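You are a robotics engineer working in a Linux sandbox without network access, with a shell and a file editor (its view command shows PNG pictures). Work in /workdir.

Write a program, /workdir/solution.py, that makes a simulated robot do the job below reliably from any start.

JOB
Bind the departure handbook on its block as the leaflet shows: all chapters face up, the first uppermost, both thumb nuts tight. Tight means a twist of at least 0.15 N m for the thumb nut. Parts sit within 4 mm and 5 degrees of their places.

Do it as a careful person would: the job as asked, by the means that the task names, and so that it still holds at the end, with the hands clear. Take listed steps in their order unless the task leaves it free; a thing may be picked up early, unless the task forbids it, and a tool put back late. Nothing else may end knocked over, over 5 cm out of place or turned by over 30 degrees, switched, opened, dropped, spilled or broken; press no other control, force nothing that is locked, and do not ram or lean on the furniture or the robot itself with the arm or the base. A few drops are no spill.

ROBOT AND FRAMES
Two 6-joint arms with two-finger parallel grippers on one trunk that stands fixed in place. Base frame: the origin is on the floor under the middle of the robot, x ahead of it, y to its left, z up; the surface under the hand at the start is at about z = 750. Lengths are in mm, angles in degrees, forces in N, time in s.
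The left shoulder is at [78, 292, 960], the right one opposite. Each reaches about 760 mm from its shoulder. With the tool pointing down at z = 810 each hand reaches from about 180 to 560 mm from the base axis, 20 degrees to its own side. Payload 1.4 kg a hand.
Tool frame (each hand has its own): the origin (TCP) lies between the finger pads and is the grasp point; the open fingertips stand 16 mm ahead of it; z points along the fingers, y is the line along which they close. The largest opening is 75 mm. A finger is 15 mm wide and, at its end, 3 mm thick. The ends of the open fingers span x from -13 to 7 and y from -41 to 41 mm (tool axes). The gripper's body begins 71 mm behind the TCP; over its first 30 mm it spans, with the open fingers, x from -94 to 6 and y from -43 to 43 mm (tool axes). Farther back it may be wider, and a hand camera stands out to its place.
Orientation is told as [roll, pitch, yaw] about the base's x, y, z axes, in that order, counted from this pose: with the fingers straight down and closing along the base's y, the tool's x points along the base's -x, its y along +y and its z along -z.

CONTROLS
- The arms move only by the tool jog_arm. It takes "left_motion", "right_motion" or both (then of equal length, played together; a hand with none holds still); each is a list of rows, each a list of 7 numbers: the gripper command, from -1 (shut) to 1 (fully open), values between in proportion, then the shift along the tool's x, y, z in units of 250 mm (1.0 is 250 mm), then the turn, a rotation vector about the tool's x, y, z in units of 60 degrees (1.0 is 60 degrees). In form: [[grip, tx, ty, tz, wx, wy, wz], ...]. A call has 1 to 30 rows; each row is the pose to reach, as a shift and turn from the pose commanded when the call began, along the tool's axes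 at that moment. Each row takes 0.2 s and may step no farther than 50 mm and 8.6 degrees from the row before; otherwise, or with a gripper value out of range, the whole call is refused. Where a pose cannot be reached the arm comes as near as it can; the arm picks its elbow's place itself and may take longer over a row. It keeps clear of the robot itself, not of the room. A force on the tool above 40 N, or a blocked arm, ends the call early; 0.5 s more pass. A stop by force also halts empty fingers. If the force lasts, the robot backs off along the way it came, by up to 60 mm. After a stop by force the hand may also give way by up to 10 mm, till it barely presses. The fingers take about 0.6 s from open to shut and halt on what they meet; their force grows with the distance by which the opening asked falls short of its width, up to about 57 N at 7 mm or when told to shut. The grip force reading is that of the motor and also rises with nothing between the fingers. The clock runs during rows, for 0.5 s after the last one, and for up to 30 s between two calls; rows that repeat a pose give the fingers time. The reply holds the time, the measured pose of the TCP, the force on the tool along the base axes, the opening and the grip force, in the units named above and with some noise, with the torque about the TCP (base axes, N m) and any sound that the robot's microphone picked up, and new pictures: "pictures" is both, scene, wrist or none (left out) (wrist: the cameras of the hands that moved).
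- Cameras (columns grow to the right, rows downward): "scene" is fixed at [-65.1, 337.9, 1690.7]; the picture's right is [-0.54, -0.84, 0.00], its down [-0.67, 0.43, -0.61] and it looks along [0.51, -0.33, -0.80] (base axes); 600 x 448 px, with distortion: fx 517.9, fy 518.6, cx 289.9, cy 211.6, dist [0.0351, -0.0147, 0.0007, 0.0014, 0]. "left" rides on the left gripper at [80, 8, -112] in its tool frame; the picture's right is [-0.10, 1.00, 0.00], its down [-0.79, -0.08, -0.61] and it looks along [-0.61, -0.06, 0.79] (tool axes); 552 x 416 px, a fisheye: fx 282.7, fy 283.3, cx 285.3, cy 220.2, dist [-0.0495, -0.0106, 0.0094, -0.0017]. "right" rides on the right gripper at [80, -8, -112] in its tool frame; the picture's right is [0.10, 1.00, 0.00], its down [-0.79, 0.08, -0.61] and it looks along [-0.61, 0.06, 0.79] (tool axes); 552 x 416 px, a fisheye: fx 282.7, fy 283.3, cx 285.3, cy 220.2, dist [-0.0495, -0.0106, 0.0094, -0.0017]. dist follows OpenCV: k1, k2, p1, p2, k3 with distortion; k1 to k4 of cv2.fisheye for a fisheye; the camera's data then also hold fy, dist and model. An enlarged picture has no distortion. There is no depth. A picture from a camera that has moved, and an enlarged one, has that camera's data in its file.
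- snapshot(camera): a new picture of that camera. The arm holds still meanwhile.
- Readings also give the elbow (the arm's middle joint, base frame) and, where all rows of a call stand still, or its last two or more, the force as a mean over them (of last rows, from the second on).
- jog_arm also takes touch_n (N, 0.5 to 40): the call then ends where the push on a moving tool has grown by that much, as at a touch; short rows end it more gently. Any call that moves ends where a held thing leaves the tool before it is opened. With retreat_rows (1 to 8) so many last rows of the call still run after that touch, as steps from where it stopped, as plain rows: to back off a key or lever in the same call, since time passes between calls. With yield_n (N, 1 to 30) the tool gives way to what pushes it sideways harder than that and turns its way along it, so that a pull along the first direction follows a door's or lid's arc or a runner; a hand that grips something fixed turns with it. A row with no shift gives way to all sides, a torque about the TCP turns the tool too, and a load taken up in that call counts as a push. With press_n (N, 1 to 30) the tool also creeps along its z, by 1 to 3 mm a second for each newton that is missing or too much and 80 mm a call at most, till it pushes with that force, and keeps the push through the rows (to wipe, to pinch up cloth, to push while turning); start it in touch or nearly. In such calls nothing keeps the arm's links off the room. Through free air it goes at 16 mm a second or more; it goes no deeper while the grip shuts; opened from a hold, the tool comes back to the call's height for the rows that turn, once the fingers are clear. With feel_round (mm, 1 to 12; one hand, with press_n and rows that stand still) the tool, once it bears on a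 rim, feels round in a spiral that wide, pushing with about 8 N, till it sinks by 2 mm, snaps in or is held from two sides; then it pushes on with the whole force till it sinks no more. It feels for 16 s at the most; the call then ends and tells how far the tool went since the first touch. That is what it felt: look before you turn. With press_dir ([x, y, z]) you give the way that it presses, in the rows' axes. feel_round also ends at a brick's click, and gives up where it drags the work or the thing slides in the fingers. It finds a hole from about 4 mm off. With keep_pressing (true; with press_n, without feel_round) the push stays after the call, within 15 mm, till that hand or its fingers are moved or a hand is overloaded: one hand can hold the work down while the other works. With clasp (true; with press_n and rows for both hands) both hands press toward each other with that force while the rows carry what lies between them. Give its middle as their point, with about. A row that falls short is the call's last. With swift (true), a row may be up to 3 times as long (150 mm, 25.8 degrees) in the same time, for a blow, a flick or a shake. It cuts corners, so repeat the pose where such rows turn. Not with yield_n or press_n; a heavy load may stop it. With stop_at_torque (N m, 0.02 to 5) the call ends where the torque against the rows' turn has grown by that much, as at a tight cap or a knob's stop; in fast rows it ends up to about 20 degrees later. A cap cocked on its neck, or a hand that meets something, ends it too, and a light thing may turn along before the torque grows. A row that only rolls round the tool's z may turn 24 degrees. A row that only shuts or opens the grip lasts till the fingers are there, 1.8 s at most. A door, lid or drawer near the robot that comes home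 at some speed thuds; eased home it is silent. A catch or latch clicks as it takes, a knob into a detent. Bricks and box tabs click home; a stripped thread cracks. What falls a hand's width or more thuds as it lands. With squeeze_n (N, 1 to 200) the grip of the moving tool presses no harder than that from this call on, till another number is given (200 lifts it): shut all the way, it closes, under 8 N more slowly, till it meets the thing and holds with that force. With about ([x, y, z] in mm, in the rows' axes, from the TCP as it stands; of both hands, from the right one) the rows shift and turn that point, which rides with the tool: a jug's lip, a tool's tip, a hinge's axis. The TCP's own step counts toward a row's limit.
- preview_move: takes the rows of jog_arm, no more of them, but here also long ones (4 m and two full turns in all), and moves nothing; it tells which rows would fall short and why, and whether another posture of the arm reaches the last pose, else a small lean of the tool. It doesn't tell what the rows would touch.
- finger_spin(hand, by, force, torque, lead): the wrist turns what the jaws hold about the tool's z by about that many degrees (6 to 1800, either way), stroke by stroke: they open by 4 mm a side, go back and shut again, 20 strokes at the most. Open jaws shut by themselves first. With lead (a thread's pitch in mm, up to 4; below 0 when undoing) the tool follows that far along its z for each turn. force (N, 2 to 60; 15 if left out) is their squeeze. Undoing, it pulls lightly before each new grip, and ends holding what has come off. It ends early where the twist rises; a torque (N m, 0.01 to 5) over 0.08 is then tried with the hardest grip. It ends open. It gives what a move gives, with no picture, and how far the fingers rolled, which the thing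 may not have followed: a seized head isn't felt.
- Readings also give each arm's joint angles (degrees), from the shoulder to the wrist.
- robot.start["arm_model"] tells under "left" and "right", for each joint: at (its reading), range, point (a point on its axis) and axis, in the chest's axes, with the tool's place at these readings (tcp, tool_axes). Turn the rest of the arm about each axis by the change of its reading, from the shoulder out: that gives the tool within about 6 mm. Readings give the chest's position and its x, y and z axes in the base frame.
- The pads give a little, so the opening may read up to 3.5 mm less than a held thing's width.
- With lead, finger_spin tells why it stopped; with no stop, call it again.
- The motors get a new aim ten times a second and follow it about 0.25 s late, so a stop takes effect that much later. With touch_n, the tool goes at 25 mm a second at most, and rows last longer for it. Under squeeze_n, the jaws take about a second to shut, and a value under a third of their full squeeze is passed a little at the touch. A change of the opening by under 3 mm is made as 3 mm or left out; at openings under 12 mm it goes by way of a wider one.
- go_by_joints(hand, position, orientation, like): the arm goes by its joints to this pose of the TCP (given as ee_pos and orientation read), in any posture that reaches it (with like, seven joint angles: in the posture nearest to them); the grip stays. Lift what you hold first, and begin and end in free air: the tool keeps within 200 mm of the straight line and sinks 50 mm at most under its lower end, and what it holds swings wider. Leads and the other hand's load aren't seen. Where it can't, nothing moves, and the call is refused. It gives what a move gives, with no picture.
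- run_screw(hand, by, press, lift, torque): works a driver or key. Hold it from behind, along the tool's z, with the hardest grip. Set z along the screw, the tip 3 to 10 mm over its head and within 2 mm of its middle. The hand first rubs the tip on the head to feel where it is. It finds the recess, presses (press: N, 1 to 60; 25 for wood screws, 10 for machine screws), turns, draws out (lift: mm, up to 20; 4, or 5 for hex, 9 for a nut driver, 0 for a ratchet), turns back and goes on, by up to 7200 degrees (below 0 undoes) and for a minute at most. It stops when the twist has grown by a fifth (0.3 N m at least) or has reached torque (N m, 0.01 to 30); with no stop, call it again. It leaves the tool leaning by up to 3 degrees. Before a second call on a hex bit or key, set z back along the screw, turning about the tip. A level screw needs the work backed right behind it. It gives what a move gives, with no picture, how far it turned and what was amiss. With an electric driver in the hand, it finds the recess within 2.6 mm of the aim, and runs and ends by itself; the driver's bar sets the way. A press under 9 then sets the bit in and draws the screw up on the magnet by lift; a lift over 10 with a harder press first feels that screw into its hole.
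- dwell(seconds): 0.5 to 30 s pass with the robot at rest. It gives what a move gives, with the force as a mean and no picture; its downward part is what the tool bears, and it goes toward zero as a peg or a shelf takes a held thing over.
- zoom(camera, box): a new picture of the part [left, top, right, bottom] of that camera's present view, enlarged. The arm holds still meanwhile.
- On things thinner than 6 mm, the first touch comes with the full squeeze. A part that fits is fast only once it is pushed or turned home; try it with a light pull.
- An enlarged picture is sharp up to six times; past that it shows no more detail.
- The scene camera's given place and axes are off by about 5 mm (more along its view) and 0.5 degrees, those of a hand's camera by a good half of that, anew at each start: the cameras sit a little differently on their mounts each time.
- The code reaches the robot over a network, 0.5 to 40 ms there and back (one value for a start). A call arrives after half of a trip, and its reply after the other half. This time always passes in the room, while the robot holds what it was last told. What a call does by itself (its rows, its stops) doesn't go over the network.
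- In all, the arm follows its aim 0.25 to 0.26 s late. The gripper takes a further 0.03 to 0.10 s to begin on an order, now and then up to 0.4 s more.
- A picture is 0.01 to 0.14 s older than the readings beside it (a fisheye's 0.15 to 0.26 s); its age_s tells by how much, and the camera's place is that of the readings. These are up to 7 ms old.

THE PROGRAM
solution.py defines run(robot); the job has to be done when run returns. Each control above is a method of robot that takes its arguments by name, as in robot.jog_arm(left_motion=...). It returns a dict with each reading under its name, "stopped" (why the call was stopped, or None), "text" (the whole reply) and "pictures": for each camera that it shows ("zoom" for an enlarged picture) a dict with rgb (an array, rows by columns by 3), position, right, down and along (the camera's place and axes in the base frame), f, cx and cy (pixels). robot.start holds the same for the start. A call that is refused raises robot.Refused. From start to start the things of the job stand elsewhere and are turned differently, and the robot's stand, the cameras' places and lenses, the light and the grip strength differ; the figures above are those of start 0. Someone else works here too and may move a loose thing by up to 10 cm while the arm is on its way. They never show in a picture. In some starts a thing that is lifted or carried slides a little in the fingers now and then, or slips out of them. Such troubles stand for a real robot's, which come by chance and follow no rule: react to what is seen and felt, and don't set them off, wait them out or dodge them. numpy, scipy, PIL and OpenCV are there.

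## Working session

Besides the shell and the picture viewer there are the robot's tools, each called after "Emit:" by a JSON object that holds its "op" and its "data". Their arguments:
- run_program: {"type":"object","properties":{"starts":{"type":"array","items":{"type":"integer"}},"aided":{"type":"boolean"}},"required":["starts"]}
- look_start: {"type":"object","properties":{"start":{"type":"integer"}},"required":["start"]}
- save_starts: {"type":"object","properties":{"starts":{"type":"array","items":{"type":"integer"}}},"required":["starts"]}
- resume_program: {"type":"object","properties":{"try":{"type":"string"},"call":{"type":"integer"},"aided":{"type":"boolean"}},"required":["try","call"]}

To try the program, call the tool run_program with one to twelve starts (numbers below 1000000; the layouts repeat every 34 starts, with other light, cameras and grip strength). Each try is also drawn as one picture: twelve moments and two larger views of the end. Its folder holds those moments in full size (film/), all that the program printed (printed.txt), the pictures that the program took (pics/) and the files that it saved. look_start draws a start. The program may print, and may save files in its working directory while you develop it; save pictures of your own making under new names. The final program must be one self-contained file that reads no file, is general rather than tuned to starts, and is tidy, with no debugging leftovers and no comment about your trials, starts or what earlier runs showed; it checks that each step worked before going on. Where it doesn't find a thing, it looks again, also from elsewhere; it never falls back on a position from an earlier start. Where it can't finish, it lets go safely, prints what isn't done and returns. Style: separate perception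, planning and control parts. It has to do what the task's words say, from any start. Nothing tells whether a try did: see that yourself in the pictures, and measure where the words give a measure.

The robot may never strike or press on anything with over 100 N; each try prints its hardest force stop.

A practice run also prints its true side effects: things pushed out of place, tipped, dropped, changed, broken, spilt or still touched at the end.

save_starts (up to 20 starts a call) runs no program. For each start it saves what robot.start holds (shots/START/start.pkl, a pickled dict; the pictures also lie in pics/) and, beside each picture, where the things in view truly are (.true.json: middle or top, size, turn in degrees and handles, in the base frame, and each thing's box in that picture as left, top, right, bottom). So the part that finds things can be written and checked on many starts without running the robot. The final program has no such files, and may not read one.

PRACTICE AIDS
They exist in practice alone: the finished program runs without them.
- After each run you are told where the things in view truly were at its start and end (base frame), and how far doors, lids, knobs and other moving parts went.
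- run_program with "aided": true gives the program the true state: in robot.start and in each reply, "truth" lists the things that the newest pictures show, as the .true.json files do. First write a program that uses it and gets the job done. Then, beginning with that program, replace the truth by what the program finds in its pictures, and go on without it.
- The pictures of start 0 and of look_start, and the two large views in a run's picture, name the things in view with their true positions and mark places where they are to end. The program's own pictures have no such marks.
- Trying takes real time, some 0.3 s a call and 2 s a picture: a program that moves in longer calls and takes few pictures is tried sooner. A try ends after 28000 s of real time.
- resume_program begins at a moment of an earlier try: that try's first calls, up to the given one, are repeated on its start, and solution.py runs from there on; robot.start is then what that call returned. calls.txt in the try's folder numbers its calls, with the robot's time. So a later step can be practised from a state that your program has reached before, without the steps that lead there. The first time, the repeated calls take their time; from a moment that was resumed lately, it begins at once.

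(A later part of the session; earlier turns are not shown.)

```bash
cd /workdir && cat src/20_planning.py src/22_planning.py src/30_control.py
```

```text
# ======================================================================================
# Planning
# ======================================================================================

SIDEWAYS = np.array([40, 50, 100, -60, 70, 85.0])    # the right arm's posture with a level sheet


def first_within_reach(arm, poses, near=None, room=3.0):
    """The joint angles for the first pose that the arm reaches with room to spare."""
    for pose in poses:
        q, miss = arm.solve(pose, near)
        if miss < 1 and arm.chain.room(q) > room:
            return q
    raise Trouble(f"the {arm.hand} arm does not reach far enough")


def plan_view(camera, target, offset, R):
    """A camera's place relative to a target, leaning back toward the robot as far as it must."""
    poses = (Pose(target, turn(0, -lean, 0)) @ Pose(offset, R) @ Pose(-camera.place.p)
             for lean in (0, 5, 10, 15, -5, 20, -10, 25, 30, -15, 35, 40))
    return first_within_reach(camera.arm, poses, camera.arm.chain.home)


def plan_station(camera, book):
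    """Where the left camera watches the posts, with the whole sheet above the fingers in view."""
    return plan_view(camera, book @ (0, 62, POST_HEIGHT), book.R @ (0, 48, 216),
                     book.R @ turn(-33, 0, 0) @ turn(0, 0, 90) @ TOOL_DOWN)


def sheet_over_posts(book, sheet, height):
    """A held sheet whose holes' lower rims are at a height over the tips of the posts.

    It goes on spine first, which keeps the wrist and the lower finger high.
    """
    pitch = np.interp(height, (-15, 0), (12, 8))
    return (book @ Pose([0, 62, POST_HEIGHT + height], turn(-pitch, 0, 0))
            @ Pose([0, -62, sheet.thickness / 2]))


def way_out(tool, book):
    """Draws the fingers straight back from a threaded sheet; the wrist swings up past the sorter."""
    stages = (((-12, -6, -2), 10, 6), ((-14, -28, 2), 21, 12), ((-14, -48, 14), 30, 15))
    return [Pose(tool.p + book.R @ shift, turn(-pitch, 0, 0) @ turn(0, 0, -yaw) @ tool.R)
            for shift, pitch, yaw in stages]


def forearm_clearance(arm, q, sorter, standing):
    """The gap between the forearm and the sheets that stand in the sorter."""
    if not standing:
        return 999.0
    _, points, axes = arm.chain.links(q)
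    wrist = points[4] + axes[4] * ((points[5] - points[4]) @ axes[4])
    centres = sorter.inv @ np.vstack([np.linspace(points[2], points[3], 5), wrist])
    high = np.array([HALF_LENGTH, max(slot_pose(sheet).p[1] for sheet in standing) + 3, 6])
    gaps = np.linalg.norm(centres - np.clip(centres, (-HALF_LENGTH, -108, -150), high), axis=1)
    return float((gaps - (58, 42, 36, 40, 47, 40)).min())


def plan_sheet_grasp(arm, sheet, book, stack, sorter, standing):
    """The tool's pose on a sheet's fore-edge, slanted so that the forearm passes the sorter."""
    book = Pose(book.p)
    lowest = sheet_over_posts(book, sheet, stack + 7 - POST_HEIGHT)
    options = []
    for slant, along in itertools.product(range(30, 56, 5), (10, 0, -10)):
        grasp = Pose([along, -62, 0], turn(0, 0, -slant) @ turn(90, 0, 0) @ TOOL_DOWN)
        tools = [sheet_over_posts(book, sheet, 0) @ grasp, lowest @ grasp, *way_out(lowest @ grasp, book)]
        joints, misses = zip(*(arm.chain.solve(tool, SIDEWAYS) for tool in tools))
        room = min(arm.chain.room(q) for q in joints) - max(misses)
        gap = min(forearm_clearance(arm, q, sorter, standing) for q in joints)
        options.append((grasp, min(gap, 35) + 8 * min(room, 3.5) - 0.25 * abs(along) - 0.3 * abs(slant - 40),
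                        (slant, along, round(gap), round(room), [round(forearm_clearance(arm, q, sorter, standing)) for q in joints], [round(arm.chain.room(q)) for q in joints]) #DBG
                        ))
    dbg("grasp", best_of(options)[1:]) #DBG
    return best_of(options)[0]


TRAVEL_LEVEL = 912.0
STRIP_GRASP = Pose([0, 0, 10], turn(0, -8, 0) @ TOOL_DOWN)
NUT_IN_HAND = np.array([-1.0, 0.0, 11.0])
NUT_OPENING = 40.0


def pointing_down(position, yaw):
    return Pose(position, turn(0, 0, yaw) @ TOOL_DOWN)


def heading(tool):
    return Pose(R=tool.R @ TOOL_DOWN).yaw


def wrist_range(arm, position):
    """The least and the greatest heading of a tool that points down."""
    out = position - arm.chain.points[0]
    bearing = np.degrees(np.arctan2(out[1], out[0]))
    return bearing - 115, bearing + 115


def leaning(arm, pose, most=32.0):
    """The joint angles for a pose, with the tool leaning outward as little as its reach demands."""
    axis = np.cross(unit((pose.p - arm.chain.points[0]) * (1, 1, 0)), Z)
    near = np.r_[0, 30, 90, 50, 90, np.clip(heading(pose), -100, 100)]
    found, low, high, lean = None, 0.0, most, 0.0
    while high - low > 0.3:
        leant = Pose(pose @ NUT_IN_HAND, turn(*(axis * lean)) @ pose.R) @ Pose(-NUT_IN_HAND)
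        q, miss = arm.solve(leant, near)
        if miss < 1 and arm.chain.room(q) > 3:
            found, high = q, lean
        else:
            low = lean
        lean = (low + high) / 2
    if found is None:
        raise Trouble(f"the {arm.hand} arm does not reach {pose.p.round()}")
    return found


def plan_travel(arm, goal):
    """Up, across and down to a pose of the tool, as joint angles."""
    def column(pose):
        rise = max(0.0, TRAVEL_LEVEL - pose.p[2])
        return [leaning(arm, pose.shifted(z * Z)) for z in np.linspace(0, rise, int(rise / 40) + 2)]

    return column(arm.pose)[1:] + column(goal)[::-1]


def book_boxes(book):
    """The block with the full stack, and the posts with their nuts, as (frame, low, high)."""
    return [(book, (-114, -85, TABLE - BOOK_LEVEL), (114, 82, 0)),
            (book, (-HALF_LENGTH, -85, 0), (HALF_LENGTH, HALF_WIDTH, 35)),
            (book, (-52, 50, 35), (52, 74, 50))]


def board_boxes(board):
    rails = [(board, (x - 4, -45, 0), (x + 4, -5, 12)) for x in (-64, 64)]
    return rails + [(board, (*-BOARD_HALF, -50), (*BOARD_HALF, 0))]


def hand_clearance(tool, opening, boxes, enough=10.0):
    """The sum of the gaps between the hand and each box, where wider than enough counts no more."""
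    parts = hand_parts(opening) + [box_corners((62, -12, -140), (105, 28, -100))]
    points = tool @ np.vstack([np.linspace(a, b, 8) for corners in parts
                               for a, b in itertools.combinations(corners, 2)])
    total = 0.0
    for frame, low, high in boxes:
        local = frame.inv @ points
        total += min(enough, np.maximum(low - local, local - high).max(1).min())
    return total


def plan_nut_grasp(arm, nut, boxes):
    """The tool's pose around a nut: upright, clear of the boxes, and closing across its axis."""
    options = []
    for yaw in np.linspace(*wrist_range(arm, nut.p), 39):
        try:
            R = arm.pose_at(leaning(arm, pointing_down(nut.p + 20 * Z, yaw))).R
        except Trouble:
            continue
        tool = Pose(nut.p, R) @ Pose(-NUT_IN_HAND)
        askew = abs(angle_between(R[:, 1], nut.R[:, 2]) - 90)
        score = hand_clearance(tool, NUT_OPENING, boxes) - 1.5 * max(askew - 3, 0)
        options.append((tool, score - 0.4 * angle_between(R[:, 2], -Z) - 0.01 * abs(yaw - 50)))
    if not options:
        raise Trouble("a thumb nut lies out of reach")
    return best_of(options)[0]


def plan_stroke(arm, position, most):
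    """Joint angles that turn the tool clockwise on the spot, as far as it need not lean by more."""
    least, greatest = wrist_range(arm, position)
    stroke = []
    for yaw in np.linspace(greatest, least, 21):
        try:
            stroke.append(leaning(arm, pointing_down(position, yaw) @ Pose(-NUT_IN_HAND * X), most))
        except Trouble:
            break
    if len(stroke) < 3:
        raise Trouble("a post stands too far off to turn a nut on it")
    return stroke[:-1:2] + stroke[-1:]


# ======================================================================================
# Control
# ======================================================================================

SHOULDER, WRIST = 1, 3    # the joints that lower a thing onto the posts


class Trouble(Exception):
    """A step did not work."""


class Slipped(Trouble):
    """What the hand held has left it."""


class Arm:
    """One arm, driven joint by joint, with its aims set ahead for friction and sag."""

    STIFFNESS = np.array([80, 80, 80, 10, 10, 10.0])        # N m / rad
    FRICTION = np.array([0.35, 1.45, 1.0, 1.3, 0.85, 0.7])   # lag of a sliding joint
    SHORTEST = np.array([0.25, 0.4, 0.4, 0.4, 0.3, 0.3])     # jump of a joint that breaks free
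    SCATTER = np.array([0.08, 0.12, 0.14, 0.16, 0.12, 0.2])  # of the place where it stops
    ROUGH = np.array([0.2, 0.3, 0.35, 0.5, 0.45, 0.6])
    FINE = np.array([0.1, 0.17, 0.2, 0.25, 0.2, 0.35])
    WIDEST = 75.0

    def __init__(self, robot, hand):
        self.robot, self.hand = robot, hand
        self.chain = Chain(robot.start, hand)
        self.opening = self.WIDEST
        self.load = (0.0, np.zeros(3))
        self.slant = np.eye(3)
        self.extra = np.zeros(6)
        self.lag = np.c_[np.zeros(6), self.FRICTION]
        self.lag_spread = np.tile(np.diag([0.3, 0.2]) ** 2, (6, 1, 1))
        self._read(robot.start)
        self.anchor()

    def _read(self, reply):
        self.reply = reply
        self.reading = tool_pose(reply, self.hand)
        self.width = reply[self.hand + "_grip_width"]
        self.force = np.array(reply[self.hand + "_wrist_force"])
        self.moment = np.array(reply[self.hand + "_moment"])
        coarse = np.array(reply[self.hand + "_joint angles"])[Chain.JOINTS]
        self.q = self.chain.solve(self.reading, coarse)[0]

    @property
    def pose(self):
        return Pose(self.reading.p, self.slant @ self.reading.R)

    def pose_at(self, q):
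        reading = self.chain.pose(q)
        return Pose(reading.p, self.slant @ reading.R)

    def solids(self):
        return [Solid(self.pose @ corners) for corners in hand_parts(self.width)]

    def level(self, seen):
        """Corrects the tool's tilt by a thing known to lie level. Returns that thing's pose."""
        tilt = turn_onto(seen.R[:, 2], Z)
        self.slant = tilt @ self.slant
        return Pose(self.reading.p, tilt) @ seen.shifted(-self.reading.p)

    def anchor(self):
        """Makes the commanded pose known, by commanding the present one absolutely."""
        self.aim = np.clip(self.q + self._rest_lead(self.q), self.chain.low + 1.5,
                           self.chain.high - 1.5)
        self.aim_pose = self.chain.pose(self.aim)
        angles = Rotation.from_matrix(self.aim_pose.R @ TOOL_DOWN).as_euler("xyz", degrees=True)
        try:
            self._read(self.robot.go_by_joints(
                hand=self.hand, position=self.aim_pose.p.tolist(), orientation=angles.tolist(),
                like=np.insert(self.aim, 2, 0.0).tolist()))
        except self.robot.Refused as e: #DBG
            print("anchor refused", e) #DBG
            self.aim, self.aim_pose = self.q, self.reading #DBG
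        except self.robot.Refused:
            self.aim, self.aim_pose = self.q, self.reading

    def wait(self, seconds=0.5):
        self._read(self.robot.dwell(seconds=seconds))

    def lead_for(self, q, force, at=(0, 0, 0)):
        """How far the aims must lead the joints for a point of the tool to exert a force."""
        tool, points, axes = self.chain.links(q)
        torque = np.cross(axes, tool @ at - points) @ np.asarray(force, float) / 1000
        return np.degrees(torque / self.STIFFNESS)

    def _rest_lead(self, q):
        weight, centre = self.load
        return self.lag[:, 0] + self.lead_for(q, weight * Z, centre)

    def aim_for(self, q, way=0.0):
        """The aim that brings the joints to q when they move the given way (-1 to 1 each)."""
        return q + self._rest_lead(q) + way * self.lag[:, 1]

    def _learn(self, way, travel=0.0):
        """Updates sag and friction (a Kalman filter) for the joints that have just slid."""
        self.lag_spread += np.diag([0.05, 0.02]) ** 2 * (1 + min(travel, 60) / 2)
        surprise = self.aim - self.aim_for(self.q, way)
        for j in np.flatnonzero(way):
            h = np.array([1.0, way[j]])
            gain = self.lag_spread[j] @ h / (h @ self.lag_spread[j] @ h + 0.12 ** 2)
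            self.lag[j] += gain * np.clip(surprise[j], -0.8, 0.8)
            self.lag_spread[j] -= np.outer(gain, h @ self.lag_spread[j])
        self.lag[:, 0] = np.clip(self.lag[:, 0], -2, 2)
        self.lag[:, 1] = np.clip(self.lag[:, 1], 0.4 * self.FRICTION, 1.7 * self.FRICTION)

    def play(self, aims, **options):
        """Runs through joint aims, one a row. Returns why it stopped early, or None."""
        aims = [np.clip(a, self.chain.low + 0.2, self.chain.high - 0.2) for a in aims]
        for first in range(0, len(aims), 30):
            part = aims[first:first + 30]
            poses = [self.chain.pose(aim) for aim in part]
            grip = 2 * self.opening / self.WIDEST - 1
            steps = [self.aim_pose.inv @ pose for pose in poses]
            rows = [np.r_[grip, s.p / 250, turn_of(s.R) / 60].tolist() for s in steps]
            reply = self.robot.jog_arm(**{self.hand + "_motion": rows}, **options)
            self._read(reply)
            self.aim, self.aim_pose = part[-1], poses[-1]
            why = reply["stopped"] or ("out of reach" if "out of reach" in reply["text"] else None)
            odd_lines(reply) #DBG
            PLAYS.append((self.hand, np.array(part), self.q, len(KEPT))) #DBG
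            if why:
                self.wait()
                self.anchor()
                if "left the tool" in why:
                    raise Slipped(why)
                return why
        return None

    def follow(self, path, learn=True, **options):
        """Moves along joint angles, one set a row, and comes to rest."""
        steps = np.diff([self.q] + list(path), axis=0)
        ways = np.clip(steps / 0.04, -1, 1)
        aims = [self.aim_for(q, 0.9 * way) for q, way in zip(path, ways)]
        travel, self.extra = np.abs(path[-1] - self.q).max(), np.zeros(6)
        why = self.play(aims + aims[-1:] * 2, **options)
        if why:
            raise Trouble(f"the {self.hand} arm was stopped: {why}")
        if learn:
            sliding = (np.abs(steps[-3:].sum(0)) > 0.5) & (np.abs(ways[-1]) == 1)
            self._learn(ways[-1] * sliding, travel)

    def solve(self, pose, near=None):
        return self.chain.solve(Pose(pose.p, self.slant.T @ pose.R), self.q if near is None else near)

    def joints_for(self, pose, near=None):
        q, miss = self.solve(pose, near)
        if miss > 2:
            raise Trouble(f"the {self.hand} arm does not reach {pose.p.round()}")
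        return q

    def path_through(self, goals, step, swing):
        """Rows through goals: a pose is reached in a straight line, joint angles by the joints."""
        path = [self.q]
        for goal in goals:
            start = path[-1]
            here = self.pose_at(start)
            if isinstance(goal, Pose):
                shift, rotation = here.way_to(goal)
                rows = max(np.linalg.norm(shift) / step, np.linalg.norm(rotation) / swing)
                for share in np.linspace(0, 1, int(rows) + 2)[1:]:
                    path.append(self.joints_for(here.toward(goal, share), path[-1]))
            else:
                poses = [self.chain.pose(q) for q in np.linspace(start, goal, 9)]
                ways = np.array([a.way_to(b) for a, b in zip(poses, poses[1:])])
                rows = 8 * (np.linalg.norm(ways, axis=2) / [step, swing]).max()
                path.extend(np.linspace(start, goal, int(rows) + 2)[1:])
        return path[1:]

    def move(self, *goals, step=25.0, swing=5.0, **options):
        """Moves through goals, by at most step and swing a row, easing in and out."""
        path = [self.q] + self.path_through(goals, step, swing)
        path.insert(1, path[0] + 0.3 * (path[1] - path[0]))
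        path.insert(-1, path[-1] + 0.3 * (path[-2] - path[-1]))
        self.follow(path[1:], **options)

    def nudge(self, change):
        """Slides some joints by a little, and leaves the others stuck where they are.

        A joint cannot slide by less than one jump, so for a shorter way it takes a run-up.
        One that stays stuck gets more push the next time.
        """
        before, way = self.q, np.sign(change)
        short = (way != 0) & (np.abs(change) < self.SHORTEST)
        self.extra *= self.extra * way >= 0
        end = self.aim_for(before + np.clip(change, -3, 3) + np.abs(way) * self.extra, way)
        start = self.aim_for(before - short * way * (self.SHORTEST + 0.15), -way * short)
        run_up = [(self.aim + start) / 2] + [start] * 2 if short.any() else []
        why = self.play(run_up + [end + s * (start - end) for s in (0.5, 0.2, 0, 0, 0)])
        if why:
            raise Trouble(f"the {self.hand} arm was stopped: {why}")
        slid = (way * (self.q - before) > 0.15) | short
        self._learn(way * slid)
        self.extra = np.where(slid, 0, self.extra + 0.15 * way)

    def settle(self, goal, tolerance=ROUGH, tries=4):
        """Nudges each joint that is off its goal."""
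        goal = self.joints_for(goal) if isinstance(goal, Pose) else goal
        for _ in range(tries):
            change = (goal - self.q) * (np.abs(goal - self.q) > tolerance)
            if not change.any():
                break
            self.nudge(change)

    def jacobian(self, point):
        """How a point of the tool shifts, and the tool turns, for one degree of each joint."""
        _, points, axes = self.chain.links(self.q)
        return np.hstack([np.radians(np.cross(axes, self.pose @ point - points)), axes]).T

    def trim(self, goal, point, tolerance, tries=8):
        """Brings a point of the tool to its place at a goal, with as few joints as will do.

        The tolerance is given along and about the base's axes.
        """
        subsets = np.array(list(itertools.product((0, 1), repeat=6)))[1:]
        for _ in range(tries):
            error = np.r_[goal @ point - self.pose @ point, self.pose.way_to(goal)[1]] / tolerance
            if np.abs(error).max() < 1:
                break
            J = self.jacobian(point) / np.reshape(tolerance, (6, 1))
            changes = np.array([np.linalg.pinv(J * subset) @ error * subset for subset in subsets])
            cost = (((changes @ J.T - error) ** 2).sum(1)
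                    + 0.25 * (subsets * (self.SCATTER + 0.1 * np.abs(changes)) ** 2) @ (J ** 2).sum(0))
            cost += 1e3 * np.array([self.chain.room(self.q + change) < 0.5 for change in changes])
            q0 = self.q #DBG
            self.nudge(changes[cost.argmin()])
            dbg("   trim", (error * tolerance).round(1), changes[cost.argmin()], self.q - q0, level=2) #DBG

    def relax(self):
        """Takes the strain off the joints, so that none of them creeps."""
        self.play([self.aim_for(self.q)] * 2)

    def set_opening(self, opening, **options):
        self.opening = opening
        self.play([self.aim_for(self.q)] * 4, **options)
```

```bash
cd /workdir && cat src/38_clamp.py src/40_job.py
```

```text
class Clamper:
    """Puts on the clamping strip and the thumb nuts, with one hand and by that hand's camera."""

    # Where to look for loose parts, from the book's middle, and where to aim, from a post.
    LOOKOUTS = [(-50, 200), (40, 230), (-150, 200), (-50, 340), (-130, 40), (40, 60), (-90, -140)]
    AIMS = np.array([[0, 0, 0], [0, 0, 0], [0, 1.3, 0], [0, -1.3, 0], [1.3, 0, 0], [-1.3, 0, 0],
                     [1.7, 1.7, 0], [-1.7, -1.7, 0], [1.7, -1.7, 0], [-1.7, 1.7, 0]])
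    TIGHT = 0.25      # N m, well above the 0.15 asked for
    CLUTCH = 16.0     # N; fingers that squeeze no harder slip on a nut before its thread suffers

    def __init__(self, eye, cover):
        self.eye, self.arm, self.cover = eye, eye.arm, cover
        self.book_in_cover = Pose([0, 0, SHEETS[-1].thickness / 2 - STACK])
        self.board = None
        self.solids = []

    @property
    def book(self):
        return self.cover @ self.book_in_cover

    def travel(self, goal):
        gently = dict(step=16, swing=4) if self.arm.opening == 0 else dict(step=35, swing=7)
        self.arm.move(*plan_travel(self.arm, goal), **gently)

    def see_cover(self, held=()):
        """Measures where the book is; the corners of a held part tell what that hides."""
        strip = self.book @ STRIP_SEAT @ box_corners(-STRIP_HALF, STRIP_HALF)
        view = self.eye.look([Solid(strip)] + [Solid(self.arm.pose @ corners) for corners in held])
        cover, support = find_front(view, self.cover)
        note(S=cover) #DBG
        dbg(TAG[0], "cover", ps(cover), support) #DBG
        if support < 0.55:
            raise Trouble("the front cover is not seen")
        self.cover = cover

    def look_round(self):
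        """Yields views of the table from one place after another."""
        for x, y in self.LOOKOUTS:
            q = plan_view(self.eye, self.book @ (x, y, -55), 300 * Z, TOOL_DOWN)
            self.travel(self.arm.pose_at(q))
            tag("round") #DBG
            view = self.eye.look([Solid(frame @ box_corners(*box)) for frame, *box in book_boxes(self.book)])
            board, support = find_board(view, self.book @ (0, 230, 0))
            dbg("board", ps(board), support) #DBG
            if support > 0.55:
                self.board = board
            yield view

    def grip(self, tool, widths, name):
        arm = self.arm
        arm.move(tool, step=8)
        arm.trim(tool, NUT_IN_HAND, (1.5, 1.5, 1.3, 0.7, 0.7, 1.5), 4)
        arm.set_opening(0, squeeze_n=200)
        dbg("shut", arm.width, ps(tool.inv @ arm.pose)) #DBG
        if not widths[0] < arm.width < widths[1]:
            raise Trouble(f"the fingers missed the {name}")

    def let_go(self, opening=NUT_OPENING):
        self.arm.set_opening(opening)
        self.arm.move(leaning(self.arm, self.arm.pose.shifted(35 * Z)), step=10)

    def lower_onto(self, seat, measure, corners, spots, press):
        """Lowers a held part onto the posts.

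        measure() gives the pose of its lower face in the hand, seat is that face's pose on the
        tips (book's frame), and spots are the holes in it.
        """
        arm = self.arm
        for aim in self.AIMS:
            held = measure()
            rate = arm.jacobian(held.p)[:3, SHOULDER]
            slope = rate / rate[2]
            for attempt in range(8):
                tag("align") #DBG
                goal = (self.book @ seat).shifted(aim + 3.5 * slope) @ held.inv
                if np.linalg.norm(goal.p - arm.pose.p) > 7:
                    arm.move(goal.shifted(2 * slope), step=8)
                else:
                    arm.trim(goal, held.p, (0.4, 0.4, 1.6, 1.2, 1.2, 0.5 if len(spots) > 1 else 4), 2)
                self.see_cover([held @ corners])
                off = arm.pose @ held @ spots - self.book @ seat @ spots
                miss = np.linalg.norm(off - off[:, 2:] * slope - aim, axis=1).max()
                dbg("  off", off.ravel(), "miss", miss) #DBG
                if 0.8 < off[:, 2].min() < 8 and miss < 0.7 + 0.05 * attempt:
                    break
            dip = -(off[:, 2].mean() + 8) / rate[2] + arm.lead_for(arm.q, -press * Z, held.p)[SHOULDER]
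            arm.follow(np.linspace(arm.q, arm.q + dip * np.eye(6)[SHOULDER], 8)[1:], learn=False)
            tag("down") #DBG
            self.see_cover([held @ corners])
            height = (arm.pose @ held.p - self.book @ seat.p)[2]
            dbg("DOWN", aim, arm.pose @ held.p - self.book @ seat.p, arm.force) #DBG
            if height < -4.5:
                return
            arm.nudge(np.eye(6)[SHOULDER] * (4 - height) / rate[2])
        raise Trouble("it does not go onto the post")

    # ---- the clamping strip ----

    def take_strip(self):
        """Returns the strip's pose in the hand."""
        arm, eye = self.arm, self.eye
        arm.opening = NUT_OPENING
        for view in self.look_round():
            if self.board:
                strip, support = best_of(fit_edges(view, strip_model, self.board @ Pose(R=turn(0, 0, a)) @ STRIP_ON_RAILS @ Pose(R=turn(0, 0, a)), (10, 6, 3), (5, 5, 2, 0.5, 0.5, 3)) for a in (0, 180))
                dbg("strip", ps(strip), support) #DBG
                if support > 0.6:
                    break
        else:
            raise Trouble("the clamping strip is not found")
        self.travel((strip @ STRIP_GRASP).shifted(35 * Z))
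        tag("strip") #DBG
        strip, support = fit_edges(eye.look(), strip_model, strip, (16, 10, 6, 3), (5, 5, 3, 0.5, 0.5, 2))
        note(S=strip) #DBG
        dbg("strip", ps(strip), support) #DBG
        if support < 0.6:
            raise Trouble("the clamping strip is not where it was seen")
        self.grip(strip @ STRIP_GRASP, (14, 20), "clamping strip")
        held = arm.pose.inv @ strip
        return Pose(held.p * (1, 0, 1), STRIP_GRASP.R.T)

    def put_on_strip(self):
        arm, eye = self.arm, self.eye
        held = self.take_strip()
        corners, face = box_corners(-STRIP_HALF - 1, STRIP_HALF + 1), Pose(-STRIP_HALF * Z)
        seat = Pose(TIPS.mean(0))
        self.travel((self.book @ seat @ held.inv).shifted((0, 62, 16)))
        tag("beside") #DBG
        self.see_cover([held @ corners])
        self.cover = arm.level(self.cover)
        self.see_cover([held @ corners])
        book, score = find_posts(eye.close_up(self.book @ TIPS, 24), self.book)
        note(book=book) #DBG
        dbg("posts", ps(self.cover.inv @ book), score, turn_of(arm.slant)) #DBG
        if score > 0.7:
            self.book_in_cover = self.cover.inv @ book
        arm.move((self.book @ seat @ held.inv).shifted(12 * Z), step=12)
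        self.see_cover([held @ corners])

        def measure():
            nonlocal held
            view = eye.close_up(arm.pose @ held @ (HOLES * X), 24)
            seen, support = fit_edges(view, strip_model, arm.pose @ held, (24, 12, 6, 3), (4, 2, 3, 0.5, 1.5, 2))
            note(S=seen) #DBG
            dbg("held", ps(arm.pose.inv @ seen @ STRIP_GRASP), support) #DBG
            if support < 0.6:
                raise Trouble("the clamping strip is not seen in the hand")
            held = arm.pose.inv @ seen
            return held @ face

        self.lower_onto(seat, measure, face.inv @ corners, HOLES * X, 0.5)
        self.let_go(34)
        tag("after") #DBG
        self.see_cover()

    # ---- the thumb nuts ----

    def find_loose_nut(self):
        for view in self.look_round():
            frame = Pose([*(view.pose.p[:2] + (50, 0)), TABLE + 11])
            for spot in spot_nuts(view, frame, (170, 200)):
                nut, support = find_nut(self.eye.close_up(spot.p, 40), spot, 4.0)
                note(S=nut) #DBG
                dbg("nut", ps(nut), support) #DBG
                if support > 0.5:
                    return nut
        raise Trouble("no loose thumb nut is found")

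    def take_nut(self, nut):
        """Picks up a nut. Returns whether it sits square in the fingers."""
        arm, eye = self.arm, self.eye
        arm.opening = NUT_OPENING
        boxes = book_boxes(self.book) + (board_boxes(self.board) if self.board else [])
        tool = plan_nut_grasp(arm, nut, boxes)
        self.travel(tool.shifted(30 * Z))
        tag("nut") #DBG
        spots = spot_nuts(eye.look(), Pose(nut.p), (16, 16))
        if not spots:
            raise Trouble("the thumb nut is not where it was seen")
        seen, support = find_nut(eye.close_up(spots[0].p, 50), spots[0], 3.0)
        note(S=seen) #DBG
        dbg("nut", ps(seen), support, "yaw", heading(tool), "lean", angle_between(tool.R[:, 2], -Z)) #DBG
        if support < 0.4:
            raise Trouble("the thumb nut is not seen well")
        self.grip(tool.shifted(seen.p - nut.p), (21, 27), "thumb nut")
        return angle_between(seen.R[:, 2], Z) < 12 and angle_between(tool.R[:, 2], -Z) < 1.5

    def see_held_nut(self):
        """The held nut's pose in the tool's frame."""
        arm = self.arm
        guess = Pose(arm.pose @ NUT_IN_HAND)
        nut, support = find_nut(self.eye.close_up(guess.p, 52), guess, 3.0)
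        note(S=nut) #DBG
        dbg("held", ps(arm.pose.inv @ nut @ Pose(R=nut.R.T @ turn_onto(Z, nut.R[:, 2]) @ turn(0, 0, heading(arm.pose)) @ TOOL_DOWN)), support) #DBG
        if support < 0.4:
            raise Trouble("the thumb nut is not seen in the hand")
        return arm.pose.inv @ nut

    def set_nut_down(self):
        """Lets the held nut settle flat on a free spot of the board. Returns its pose there."""
        arm = self.arm
        spots = self.board @ patch((-70, 24), (70, 24), 10, NUT_HEIGHT / 2)
        view = self.overview
        taken = [view.share(spot + patch((-30, -30), (30, 30), 3), "brass") for spot in spots]
        spot = spots[np.argmin(1000 * np.array(taken) + 0.02 * np.abs(spots[:, 0] - 400))]
        place = Pose(spot, arm.pose.R) @ Pose(-NUT_IN_HAND)
        self.travel(place.shifted(25 * Z))
        tag("setdown") #DBG
        self.eye.look()
        held = self.see_held_nut()
        axis = (arm.pose @ held).R[:, 2]
        depth = NUT_RADIUS * np.hypot(*axis[:2]) + NUT_HEIGHT / 2 * (abs(axis[2]) - 1)
        arm.move(Pose(spot + (depth + 1) * Z, arm.pose.R) @ Pose(-held.p), step=6)
        self.let_go()
        return Pose(spot)

    def fetch_nut(self):
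        nut = self.find_loose_nut()
        self.overview = self.eye.last
        for _ in range(3):
            if self.take_nut(nut):
                return
            nut = self.set_nut_down()
        raise Trouble("the thumb nut does not come to sit square in the fingers")

    def put_on_nut(self, tip):
        arm = self.arm
        self.fetch_nut()
        yaw = wrist_range(arm, self.book @ tip)[1] - 4
        corners = box_corners((-13, -13, -1), (13, 13, NUT_HEIGHT + 1))
        face = Pose(NUT_IN_HAND + NUT_HEIGHT / 2 * Z, TOOL_DOWN)
        self.travel(pointing_down(self.book @ tip + 34 * Z, yaw))
        tag("hover") #DBG
        self.see_cover([face @ corners])
        self.cover = arm.level(self.cover)
        self.see_cover([face @ corners])

        def measure():
            held = self.see_held_nut()
            if angle_between(held.R[:, 2], -Z) > 6:
                raise Trouble("the thumb nut has turned in the fingers")
            return Pose(held @ (-NUT_HEIGHT / 2 * Z), TOOL_DOWN)

        self.lower_onto(Pose(tip, turn(0, 0, yaw - self.book.yaw)), measure, corners, np.zeros((1, 3)), 4.0)

    def screw_down(self, tip):
        """Turns the nut stroke by stroke till it is tight; the hand holds it on the post at first."""
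        arm, position = self.arm, self.book @ tip + 10 * Z
        upright, leant = plan_stroke(arm, position, 2), plan_stroke(arm, position, 10)
        stroke, turned, frictions = upright, 0.0, [0.09]
        arm.play([arm.aim], squeeze_n=self.CLUTCH)
        while turned < 10 * 360:
            arm.follow([(2 * arm.q + stroke[1]) / 3] + stroke[1:], learn=False, swift=True)
            turned += stroke[0][5] - stroke[-1][5]
            twist = arm.moment[2] - np.mean(frictions)
            dbg("stroke", round(turned), twist, arm.width, arm.pose.p - position, arm.moment, round(time.time()) % 10000, [(t["centre"], t["yaw"], t["tilt"]) for t in truth(arm.reply, "nut") if t["centre"][2] > 800]) #DBG
            arm.set_opening(NUT_OPENING)
            arm.follow([(2 * arm.q + stroke[-2]) / 3] + stroke[-2::-1], swift=True)
            frictions.append(-arm.moment[2])
            if twist > 0.15 or turned > 7 * 360:
                if self.tighten(upright[1]) - np.mean(frictions) > self.TIGHT:
                    return
                arm.set_opening(NUT_OPENING)
                arm.move(stroke[0])
            arm.set_opening(0, squeeze_n=self.CLUTCH)
            if not 21 < arm.width < 27:
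                raise Trouble("the thumb nut has left the post")
            stroke = upright if turned < 270 else leant
        raise Trouble("the thumb nut does not get tight")

    def tighten(self, toward):
        """Twists the nut on with the hardest grip. Returns the torque that the wrist then bears."""
        arm = self.arm
        arm.set_opening(0, squeeze_n=200)
        arm.move(toward, swing=4, learn=False)
        arm.wait()
        dbg("tighten", arm.moment, (arm.aim - arm.aim_for(arm.q)).round(1)) #DBG
        return arm.moment[2]

    def check_nut(self, tip):
        self.let_go()
        tag("seated") #DBG
        self.see_cover()
        seat = self.book @ Pose(tip + (STACK + 4 + NUT_HEIGHT / 2 - POST_HEIGHT) * Z)
        nut, support = fit_edges(self.eye.close_up(seat.p, 46), nut_model, seat, (30, 16, 8, 5), (0.5, 0.5, 4, 2, 2, 1))
        note(S=nut) #DBG
        dbg("seated", ps(seat.inv @ nut), support) #DBG


# ======================================================================================
# The job
# ======================================================================================


class Guide:
    """Steers a held thing by the other hand's camera, to which the readings are tied by a bias."""

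    def __init__(self, arm):
        self.arm, self.grasp = arm, Pose()
        self.shift, self.rotation = np.zeros(3), np.zeros(3)

    def tool_for(self, thing):
        tool = thing @ self.grasp
        return Pose(tool.p + self.shift, self.arm.slant @ turn(*self.rotation) @ tool.R)

    def expected(self):
        reading = self.arm.reading
        return Pose(reading.p - self.shift, turn(*-self.rotation) @ reading.R) @ self.grasp.inv

    def saw(self, thing):
        self.shift, self.rotation = (thing @ self.grasp).way_to(self.arm.reading)


class Binder:
    def __init__(self, robot):
        self.robot = robot
        self.left, self.right = Arm(robot, "left"), Arm(robot, "right")
        self.left_eye, self.right_eye = Camera(robot, self.left), Camera(robot, self.right)
        self.guide = Guide(self.right)
        self.book = self.sorter = None
        self.standing = list(SHEETS)
        self.stack = 0.0

    def survey(self):
        left, right = self.left, self.right
        for arm in (left, right):
            if arm.pose.p[2] < 990:
                arm.move(Pose([*arm.pose.p[:2], 1000], turn(0, -10, 0) @ TOOL_DOWN))
        left.move(plan_view(self.left_eye, (300, 270, 800), 300 * Z, turn(0, -5, 0) @ TOOL_DOWN))
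        book, support = find_book(self.left_eye.calibrate(), (460, 170))
        self.book = left.level(book)
        dbg("book", ps(self.book), support) #DBG
        right.move(plan_view(self.right_eye, (270, -250, 900), 220 * Z, turn(0, -10, 0) @ TOOL_DOWN))
        sorter, support = find_sorter(self.right_eye.calibrate(), self.standing, (460, -250))
        self.sorter = right.level(sorter)
        dbg("sorter", ps(self.sorter), support) #DBG
        left.move(plan_station(self.left_eye, self.book))
        left.relax()
        tag("station") #DBG
        book, support = fit_edges(self.left_eye.look(), cover_model, self.book, (24, 14, 8, 4, 3))
        self.book = left.level(book)
        dbg("book", ps(self.book), support, turn_of(left.slant)) #DBG

    def take_sheet(self, sheet):
        arm, eye = self.right, self.right_eye
        others = [other for other in self.standing if other is not sheet]
        grasp = self.guide.grasp = plan_sheet_grasp(arm, sheet, self.book, self.stack, self.sorter, others)
        model = sorter_model(self.standing)
        arm.opening = 20
        arm.move(plan_view(eye, self.sorter @ (slot_pose(sheet).p * Y), self.sorter.R @ (-185, -8, 150),
                           self.sorter.R @ turn(0, -24, 0) @ TOOL_DOWN), step=35, swing=7)
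        tag("rlook") #DBG
        sorter, support = fit_edges(eye.look(), model, self.sorter, (16, 10, 6, 3), (8, 8, 5, 1, 1.5, 2))
        note(S=sorter, k=8 - len(self.standing)) #DBG
        self.sorter = arm.level(sorter)
        dbg("sorter", ps(self.sorter), support, turn_of(arm.slant)) #DBG
        above = (self.sorter @ slot_pose(sheet) @ grasp).shifted(52 * Z)
        arm.move(above)
        arm.settle(above, tries=2)
        tag("rpre") #DBG
        sorter, support = fit_edges(eye.look(), model, self.sorter, (16, 10, 6, 3), (3, 4, 3, 0.5, 0.7, 1))
        note(S=sorter, k=8 - len(self.standing)) #DBG
        dbg("sorter", ps(sorter), support) #DBG
        hold = sorter @ slot_pose(sheet) @ grasp
        arm.move(hold, step=12)
        arm.trim(hold, np.zeros(3), (3, 1.5, 3, 1, 1.5, 1), 3)
        arm.set_opening(0)
        dbg("shut", arm.width, arm.force) #DBG
        if not 1.5 < arm.width < 5:
            raise Trouble(f"the fingers missed the {sheet.name}")
        arm.load = (1.1, grasp.inv.p)
        arm.move(hold.shifted(180 * Z), step=16)
        self.standing = others

    def see_held(self, sheet):
        seen, support = find_face(self.left_eye.look(), sheet, self.guide.expected())
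        note(S=seen, k=SHEETS.index(sheet), book=self.book, q=self.right.q, grasp=self.guide.grasp) #DBG
        if support < 0.6:
            raise Trouble(f"the {sheet.name} is not seen in the hand")
        self.guide.saw(seen)
        holes = (self.book.inv @ seen @ Pose([0, 62, -sheet.thickness / 2])).shifted(-TIPS.mean(0))
        dbg(TAG[0], self.right.reply["time_s"], ps(holes), support, "bias", self.guide.shift.round(1), self.guide.rotation.round(1)) #DBG
        return holes

    def thread_sheet(self, sheet):
        arm, eye, guide = self.right, self.left_eye, self.guide
        tag("posts") #DBG
        book, score = find_posts(eye.close_up(self.book @ TIPS, 16), self.book)
        note(book=book) #DBG
        dbg("posts", ps(self.book.inv @ book), score) #DBG
        self.book = book

        def tool(height, shift=(0, 0, 0)):
            return guide.tool_for(sheet_over_posts(self.book, sheet, height).shifted(shift))

        arm.move(tool(150, -130 * Y), tool(85, -35 * Y), tool(38), step=15, swing=4)
        tag("hover") #DBG
        self.see_held(sheet)
        point = guide.grasp.inv @ (0, 62, 0)
        rate = arm.jacobian(point)[:3, 3]
        slope = rate / rate[2] * (1, 1, 0)
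        aims = itertools.cycle(np.array([[0, -0.3, 0], [0, -1, 0], [0.7, 0, 0], [-0.7, 0, 0]]))
        aim = next(aims)
        arm.move(tool(6, aim + 7.5 * slope), step=5, swing=2)
        for attempt in range(24):
            tag("align") #DBG
            holes = self.see_held(sheet)
            landing = holes @ (HOLES * X) - HOLES * X - (holes.p[2] + 1.5) * slope - aim
            miss = np.linalg.norm(landing[:, :2], axis=1).max()
            dbg('   miss', landing[:, :2].ravel().round(1)) #DBG
            if holes.p[2] < 1.5 or holes.p[2] > 10 or miss > 1.0 + 0.03 * attempt:
                arm.trim(tool(5, aim + 6.5 * slope), point, (0.45, 0.45, 2, 2, 1.2, 0.5), 1)
                continue
            dip = np.eye(6)[3] * -(holes.p[2] + 10) / rate[2]
            arm.follow(np.linspace(arm.q, arm.q + dip, 7)[1:], learn=False)
            tag("down") #DBG
            holes = self.see_held(sheet)
            if holes.p[2] < -3:
                break
            arm.nudge(np.eye(6)[3] * (5 - holes.p[2]) / rate[2])
            aim = next(aims)
        else:
            raise Trouble(f"the {sheet.name} does not go onto the posts")
        arm.move(tool(min(self.stack + 7 - POST_HEIGHT, holes.p[2] - 1)), step=4, learn=False)
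        arm.load = (0.0, np.zeros(3))
        arm.set_opening(16)
        arm.move(*way_out(arm.pose, self.book), step=8, swing=3)
        arm.move(arm.pose.shifted((990 - arm.pose.p[2]) * Z), step=35)
        lying = self.book @ Pose((self.stack + sheet.thickness / 2) * Z)
        tag("check") #DBG
        seen, support = find_face(eye.look(), sheet, lying)
        note(S=seen, k=SHEETS.index(sheet)) #DBG
        dbg("lies", ps(lying.inv @ seen), support) #DBG
        self.book = self.book @ Pose(0.5 * (lying.inv @ seen @ HOLES.mean(0)) * Z)
        self.stack += sheet.thickness

    def bind(self):
        self.survey()
        for sheet in SHEETS:
            dbg("=====", sheet.name, self.right.reply["time_s"]) #DBG
            self.take_sheet(sheet)
            self.thread_sheet(sheet)


def run(robot):
    try:
        Binder(robot).bind()
    except Trouble as trouble:
        print("Not done:", trouble)
    finally: dump() #DBG
```

```bash
cd /workdir && cat dev/dbg.py dev/resume.py dev/e12.py dev/show.py dev/lib.py dev/layouts.py
```

```text
import pickle, time
np.set_printoptions(precision=2, suppress=True, linewidth=220)
_LOG = open('log.txt', 'w')
def dbg(*a, level=1):
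    print(' '.join(' '.join(str(round(float(x), 2)) if isinstance(x, (float, np.floating)) else str(x) for x in a).split()).replace('[ ', '['), file=_LOG, flush=True)
def odd_lines(r):
    for l in r['text'].split('\n'):
        if not l.startswith(('time_s', 'left_', 'right_', 'chest', 'left joints allow', 'right joints allow')): dbg('  REPLY', r.get('time_s'), l)
def ps(P): return f"{P.p.round(1)} {turn_of(P.R).round(1)}"
def truth(r, name): return [t for t in r.get('truth', []) if name in t['name']]
KEPT = []
TAG = ['']
def keep(v): KEPT.append(dict(tag=TAG[0], rgb=np.clip(v.rgb + .5, 0, 255).astype(np.uint8), p=v.pose.p, R=v.pose.R, focal=v.focal, centre=v.centre, model=v.model, dist=v.dist, solids=[s.faces for s in v.solids], notes={}))
def note(**k): KEPT[-1]['notes'].update({a: (b.p, b.R) if isinstance(b, Pose) else b for a, b in k.items()})
PLAYS = []
def dump(): pickle.dump(KEPT, open('views.pkl', 'wb')); pickle.dump(PLAYS, open('plays.pkl', 'wb'))
def tag(t): TAG[0] = t
def boot(robot, n, book, slant=(0,0,0)):
    s=pickle.load(open(f'/workdir/shots/{n}/start.pkl','rb'))
    st=dict(s);st.update(robot.dwell(seconds=0.5));st['pictures']={}
    for h in ('left','right'):
        p=dict(s['pictures'][h]);T=tool_pose(st,h)@tool_pose(s,h).inv
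        p['position']=T@p['position']
        for k in ('right','down','along'):p[k]=T.R@p[k]
        st['pictures'][h]=p
    robot.start=st
    B=Binder(robot);B.book=Pose(book);B.left.slant=turn(*slant);B.standing=[];B.stack=31.;B.right.opening=B.right.width
    B.left.opening=B.left.width if B.left.width>35 else 0
    return B
def run(robot):
    try: go(robot)
    finally: dump()
# nut pick test on a bare book: fetch each nut, measure it in the hand, put it on the back cover
def run(robot):
    try: go(robot)
    finally: dump()
def go(robot):
    L=Arm(robot,'left');E=Camera(robot,L)
    L.move(plan_view(E,(300,270,800),300*Z,turn(0,-5,0)@TOOL_DOWN));book,q=find_book(E.calibrate(),(460,170));book=L.level(book);dbg('book',ps(book),q,turn_of(L.slant))
    C=Clamper(E,book@Pose(29.5*Z));L.opening=40
    for k in range(2):
        try:
            C.fetch_nut()
            C.travel(pointing_down(book@(-60+70*k,0,60),80));tag('held');E.look();C.see_held_nut()
            L.move(pointing_down(book@(-60+70*k,0,24),80));C.let_go()
        except Trouble as e:print(e);dbg('TROUBLE',e);C.let_go()
exec(open('/workdir/dev/lib.py').read())
# show.py run cols scale [python slice or tag list]
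V=views(sys.argv[1]);sc=float(sys.argv[3])
for i,v in enumerate(V):v.i=i
if len(sys.argv)>4:
    a=sys.argv[4]
    V=eval(f'V[{a}]') if ':' in a else [v for v in V if v.tag in a.split(',') or str(v.i) in a.split(',')]
ims=[]
for v in V:
    im=overlay(v,[],sc);cv2.putText(im,f'{v.i} {v.tag}',(3,14),0,.5,(0,255,255));ims.append(im)
sheet(ims,int(sys.argv[2]))
import glob,json,pickle,time,sys
for _f in sorted(glob.glob('/workdir/src/*.py')): exec(compile(open(_f).read(),_f,'exec'))
np.set_printoptions(precision=2,suppress=True,linewidth=220)
def dbg(*a,level=1): print(*a)
def ps(P): return f"{P.p.round(1)} {turn_of(P.R).round(1)}"
def loadpic(f):
    d=json.load(open(f[:-4]+'.json'));d['rgb']=cv2.imread(f)[:,:,::-1].copy()
    if 'dist' in d:d['dist']=np.array(d['dist'])
    return d
def overlay(view,items,sc=1.5,crop=None):
    im=cv2.resize(np.clip(view.rgb[:,:,::-1],0,255).astype(np.uint8),None,fx=sc,fy=sc,interpolation=cv2.INTER_CUBIC)
    for model,pose in items:
        pts,found,nr,st=match_edges(view,model(pose.inv@view.pose.p),pose,3)
        if not len(pts):continue
        px=view.project(pose@pts)
        for a,b,s in zip(px,found,st):
            ok=s>0.15 and np.linalg.norm(a-b)<1.5
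            cv2.circle(im,tuple((((a+.5)*sc-.5)*16).astype(int).tolist()),14,(0,255,0) if ok else (255,0,255),-1,cv2.LINE_AA,4)
    if crop is not None:
        c=((view.project(crop[0])[0]+.5)*sc).astype(np.float32);im=cv2.getRectSubPix(im,crop[1],(float(c[0]),float(c[1])))
    return im
def sheet(ims,cols,f='out/a.png'):
    H=max(i.shape[0] for i in ims);W=max(i.shape[1] for i in ims);o=[]
    for i in ims:
        c=np.zeros((H,W,3),np.uint8);c[:i.shape[0],:i.shape[1]]=i;o.append(c)
    while len(o)%cols:o.append(np.zeros_like(o[0]))
    cv2.imwrite(f,np.vstack([np.hstack(o[r:r+cols]) for r in range(0,len(o),cols)]))
def hs(rgb):
    r,g,b=np.moveaxis(np.log(rgb+6.0),-1,0);u,v=(r-g)/2**.5,(r+g-2*b)/6**.5
    return np.degrees(np.arctan2(v,u))%360,np.hypot(u,v),(r+g+b)/3
def keep(v): pass
def note(**k): pass
def views(run):
    out=[]
    for d in pickle.load(open(glob.glob(f'/workdir/runs/{run}/views.pkl')[0],'rb')):
        v=View.__new__(View);v.rgb=d['rgb'].astype(np.float32);v.pose=Pose(d['p'],d['R']);v.focal=d['focal'];v.centre=d['centre'];v.model=d['model'];v.dist=d['dist'];v.tag=d['tag'];v.solids=[]
        for f in d['solids']:
            s=Solid.__new__(Solid);s.faces=f;v.solids.append(s)
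        v.n={a:Pose(*b) if isinstance(b,tuple) and len(b)==2 and np.shape(b[1])==(3,3) else b for a,b in d['notes'].items()};out.append(v)
    return out
import json,glob,numpy as np
LAY=[]
for s in range(34):
    th={}
    for f in glob.glob(f'/workdir/shots/{s}/pics/*.true.json'):
        for t in json.load(open(f))['things']: th[(t['name'],tuple(t['centre']))]=t
    g=lambda n:[t for k,t in th.items() if k[0]==n]
    b=g('back cover')[0];st=g('clamping strip')
    if st:
        st=st[0];a=np.radians(st['yaw']+90);R=np.array([[np.cos(a),-np.sin(a)],[np.sin(a),np.cos(a)]]);c=np.array(st['centre'][:2])+R@[0,25]
    else: c=None
    LAY.append(dict(book=b['centre'],board=None if c is None else (*c,np.degrees(a)),nuts=[(n['centre'],None if c is None else ((np.array(n['centre'][:2])-c)@R).round().astype(int).tolist(),n['tilt']) for n in g('thumb nut')]))
if __name__=='__main__':
    for s,l in enumerate(LAY):
        if s>13:print(s,np.int_(l['book'][:2]),l['board'] and np.int_(l['board']),*[(np.int_(a).tolist(),b,c) for a,b,c in l['nuts']])
```

```bash
cd /workdir && cat runs/024_start11/log.txt | cut -c1-200 | head -40; python3 dev/show.py 024_start11 3 1 nut
```

```text
calibrate left [1. 1.01 0.96] [2. 2.7 2.7] [-0.1 0.1 0.1] 0.96
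book [463.3 71.5 809.1] [-0. -0. 1.] 0.79 [-1.58 -3.62 0. ]
board [459.4 267.3 757.3] [0.2 0.1 5.2] 0.88
spots [(array([439., 325., 761.]), 0.96), (array([511., 207., 761.]), 0.92), (array([601., 301., 761.]), 0.32), (array([601., 187., 761.]), 0.31)]
nut [438.2 326.7 762.6] [-12.2 -34.5 -123.9] 0.92
spots [(array([438., 319., 763.]), 0.96), (array([454., 343., 763.]), -0.15), (array([422., 335., 763.]), -0.15), (array([422., 311., 763.]), -1.0)]
nut [437.6 319.5 763.5] [35.1 0.9 0.3] 0.29 yaw 94.83 lean 0.0
TROUBLE the thumb nut is not seen well
board [459.3 265.1 757.3] [0.2 0. 5. ] 0.87
spots [(array([439., 324., 761.]), 0.96), (array([511., 206., 761.]), 0.89), (array([601., 306., 761.]), 0.32), (array([601., 192., 761.]), 0.31)]
nut [438.4 324.7 762.9] [4.1 -45.7 -173.2] 0.9
spots [(array([438., 319., 763.]), 0.96), (array([422., 335., 763.]), -0.11), (array([444., 341., 763.]), -0.2), (array([422., 309., 763.]), -1.0)]
nut [437.7 319.7 761.6] [9.3 -53.3 -169.7] 0.32 yaw 94.52 lean 0.0
TROUBLE the thumb nut is not seen well
```

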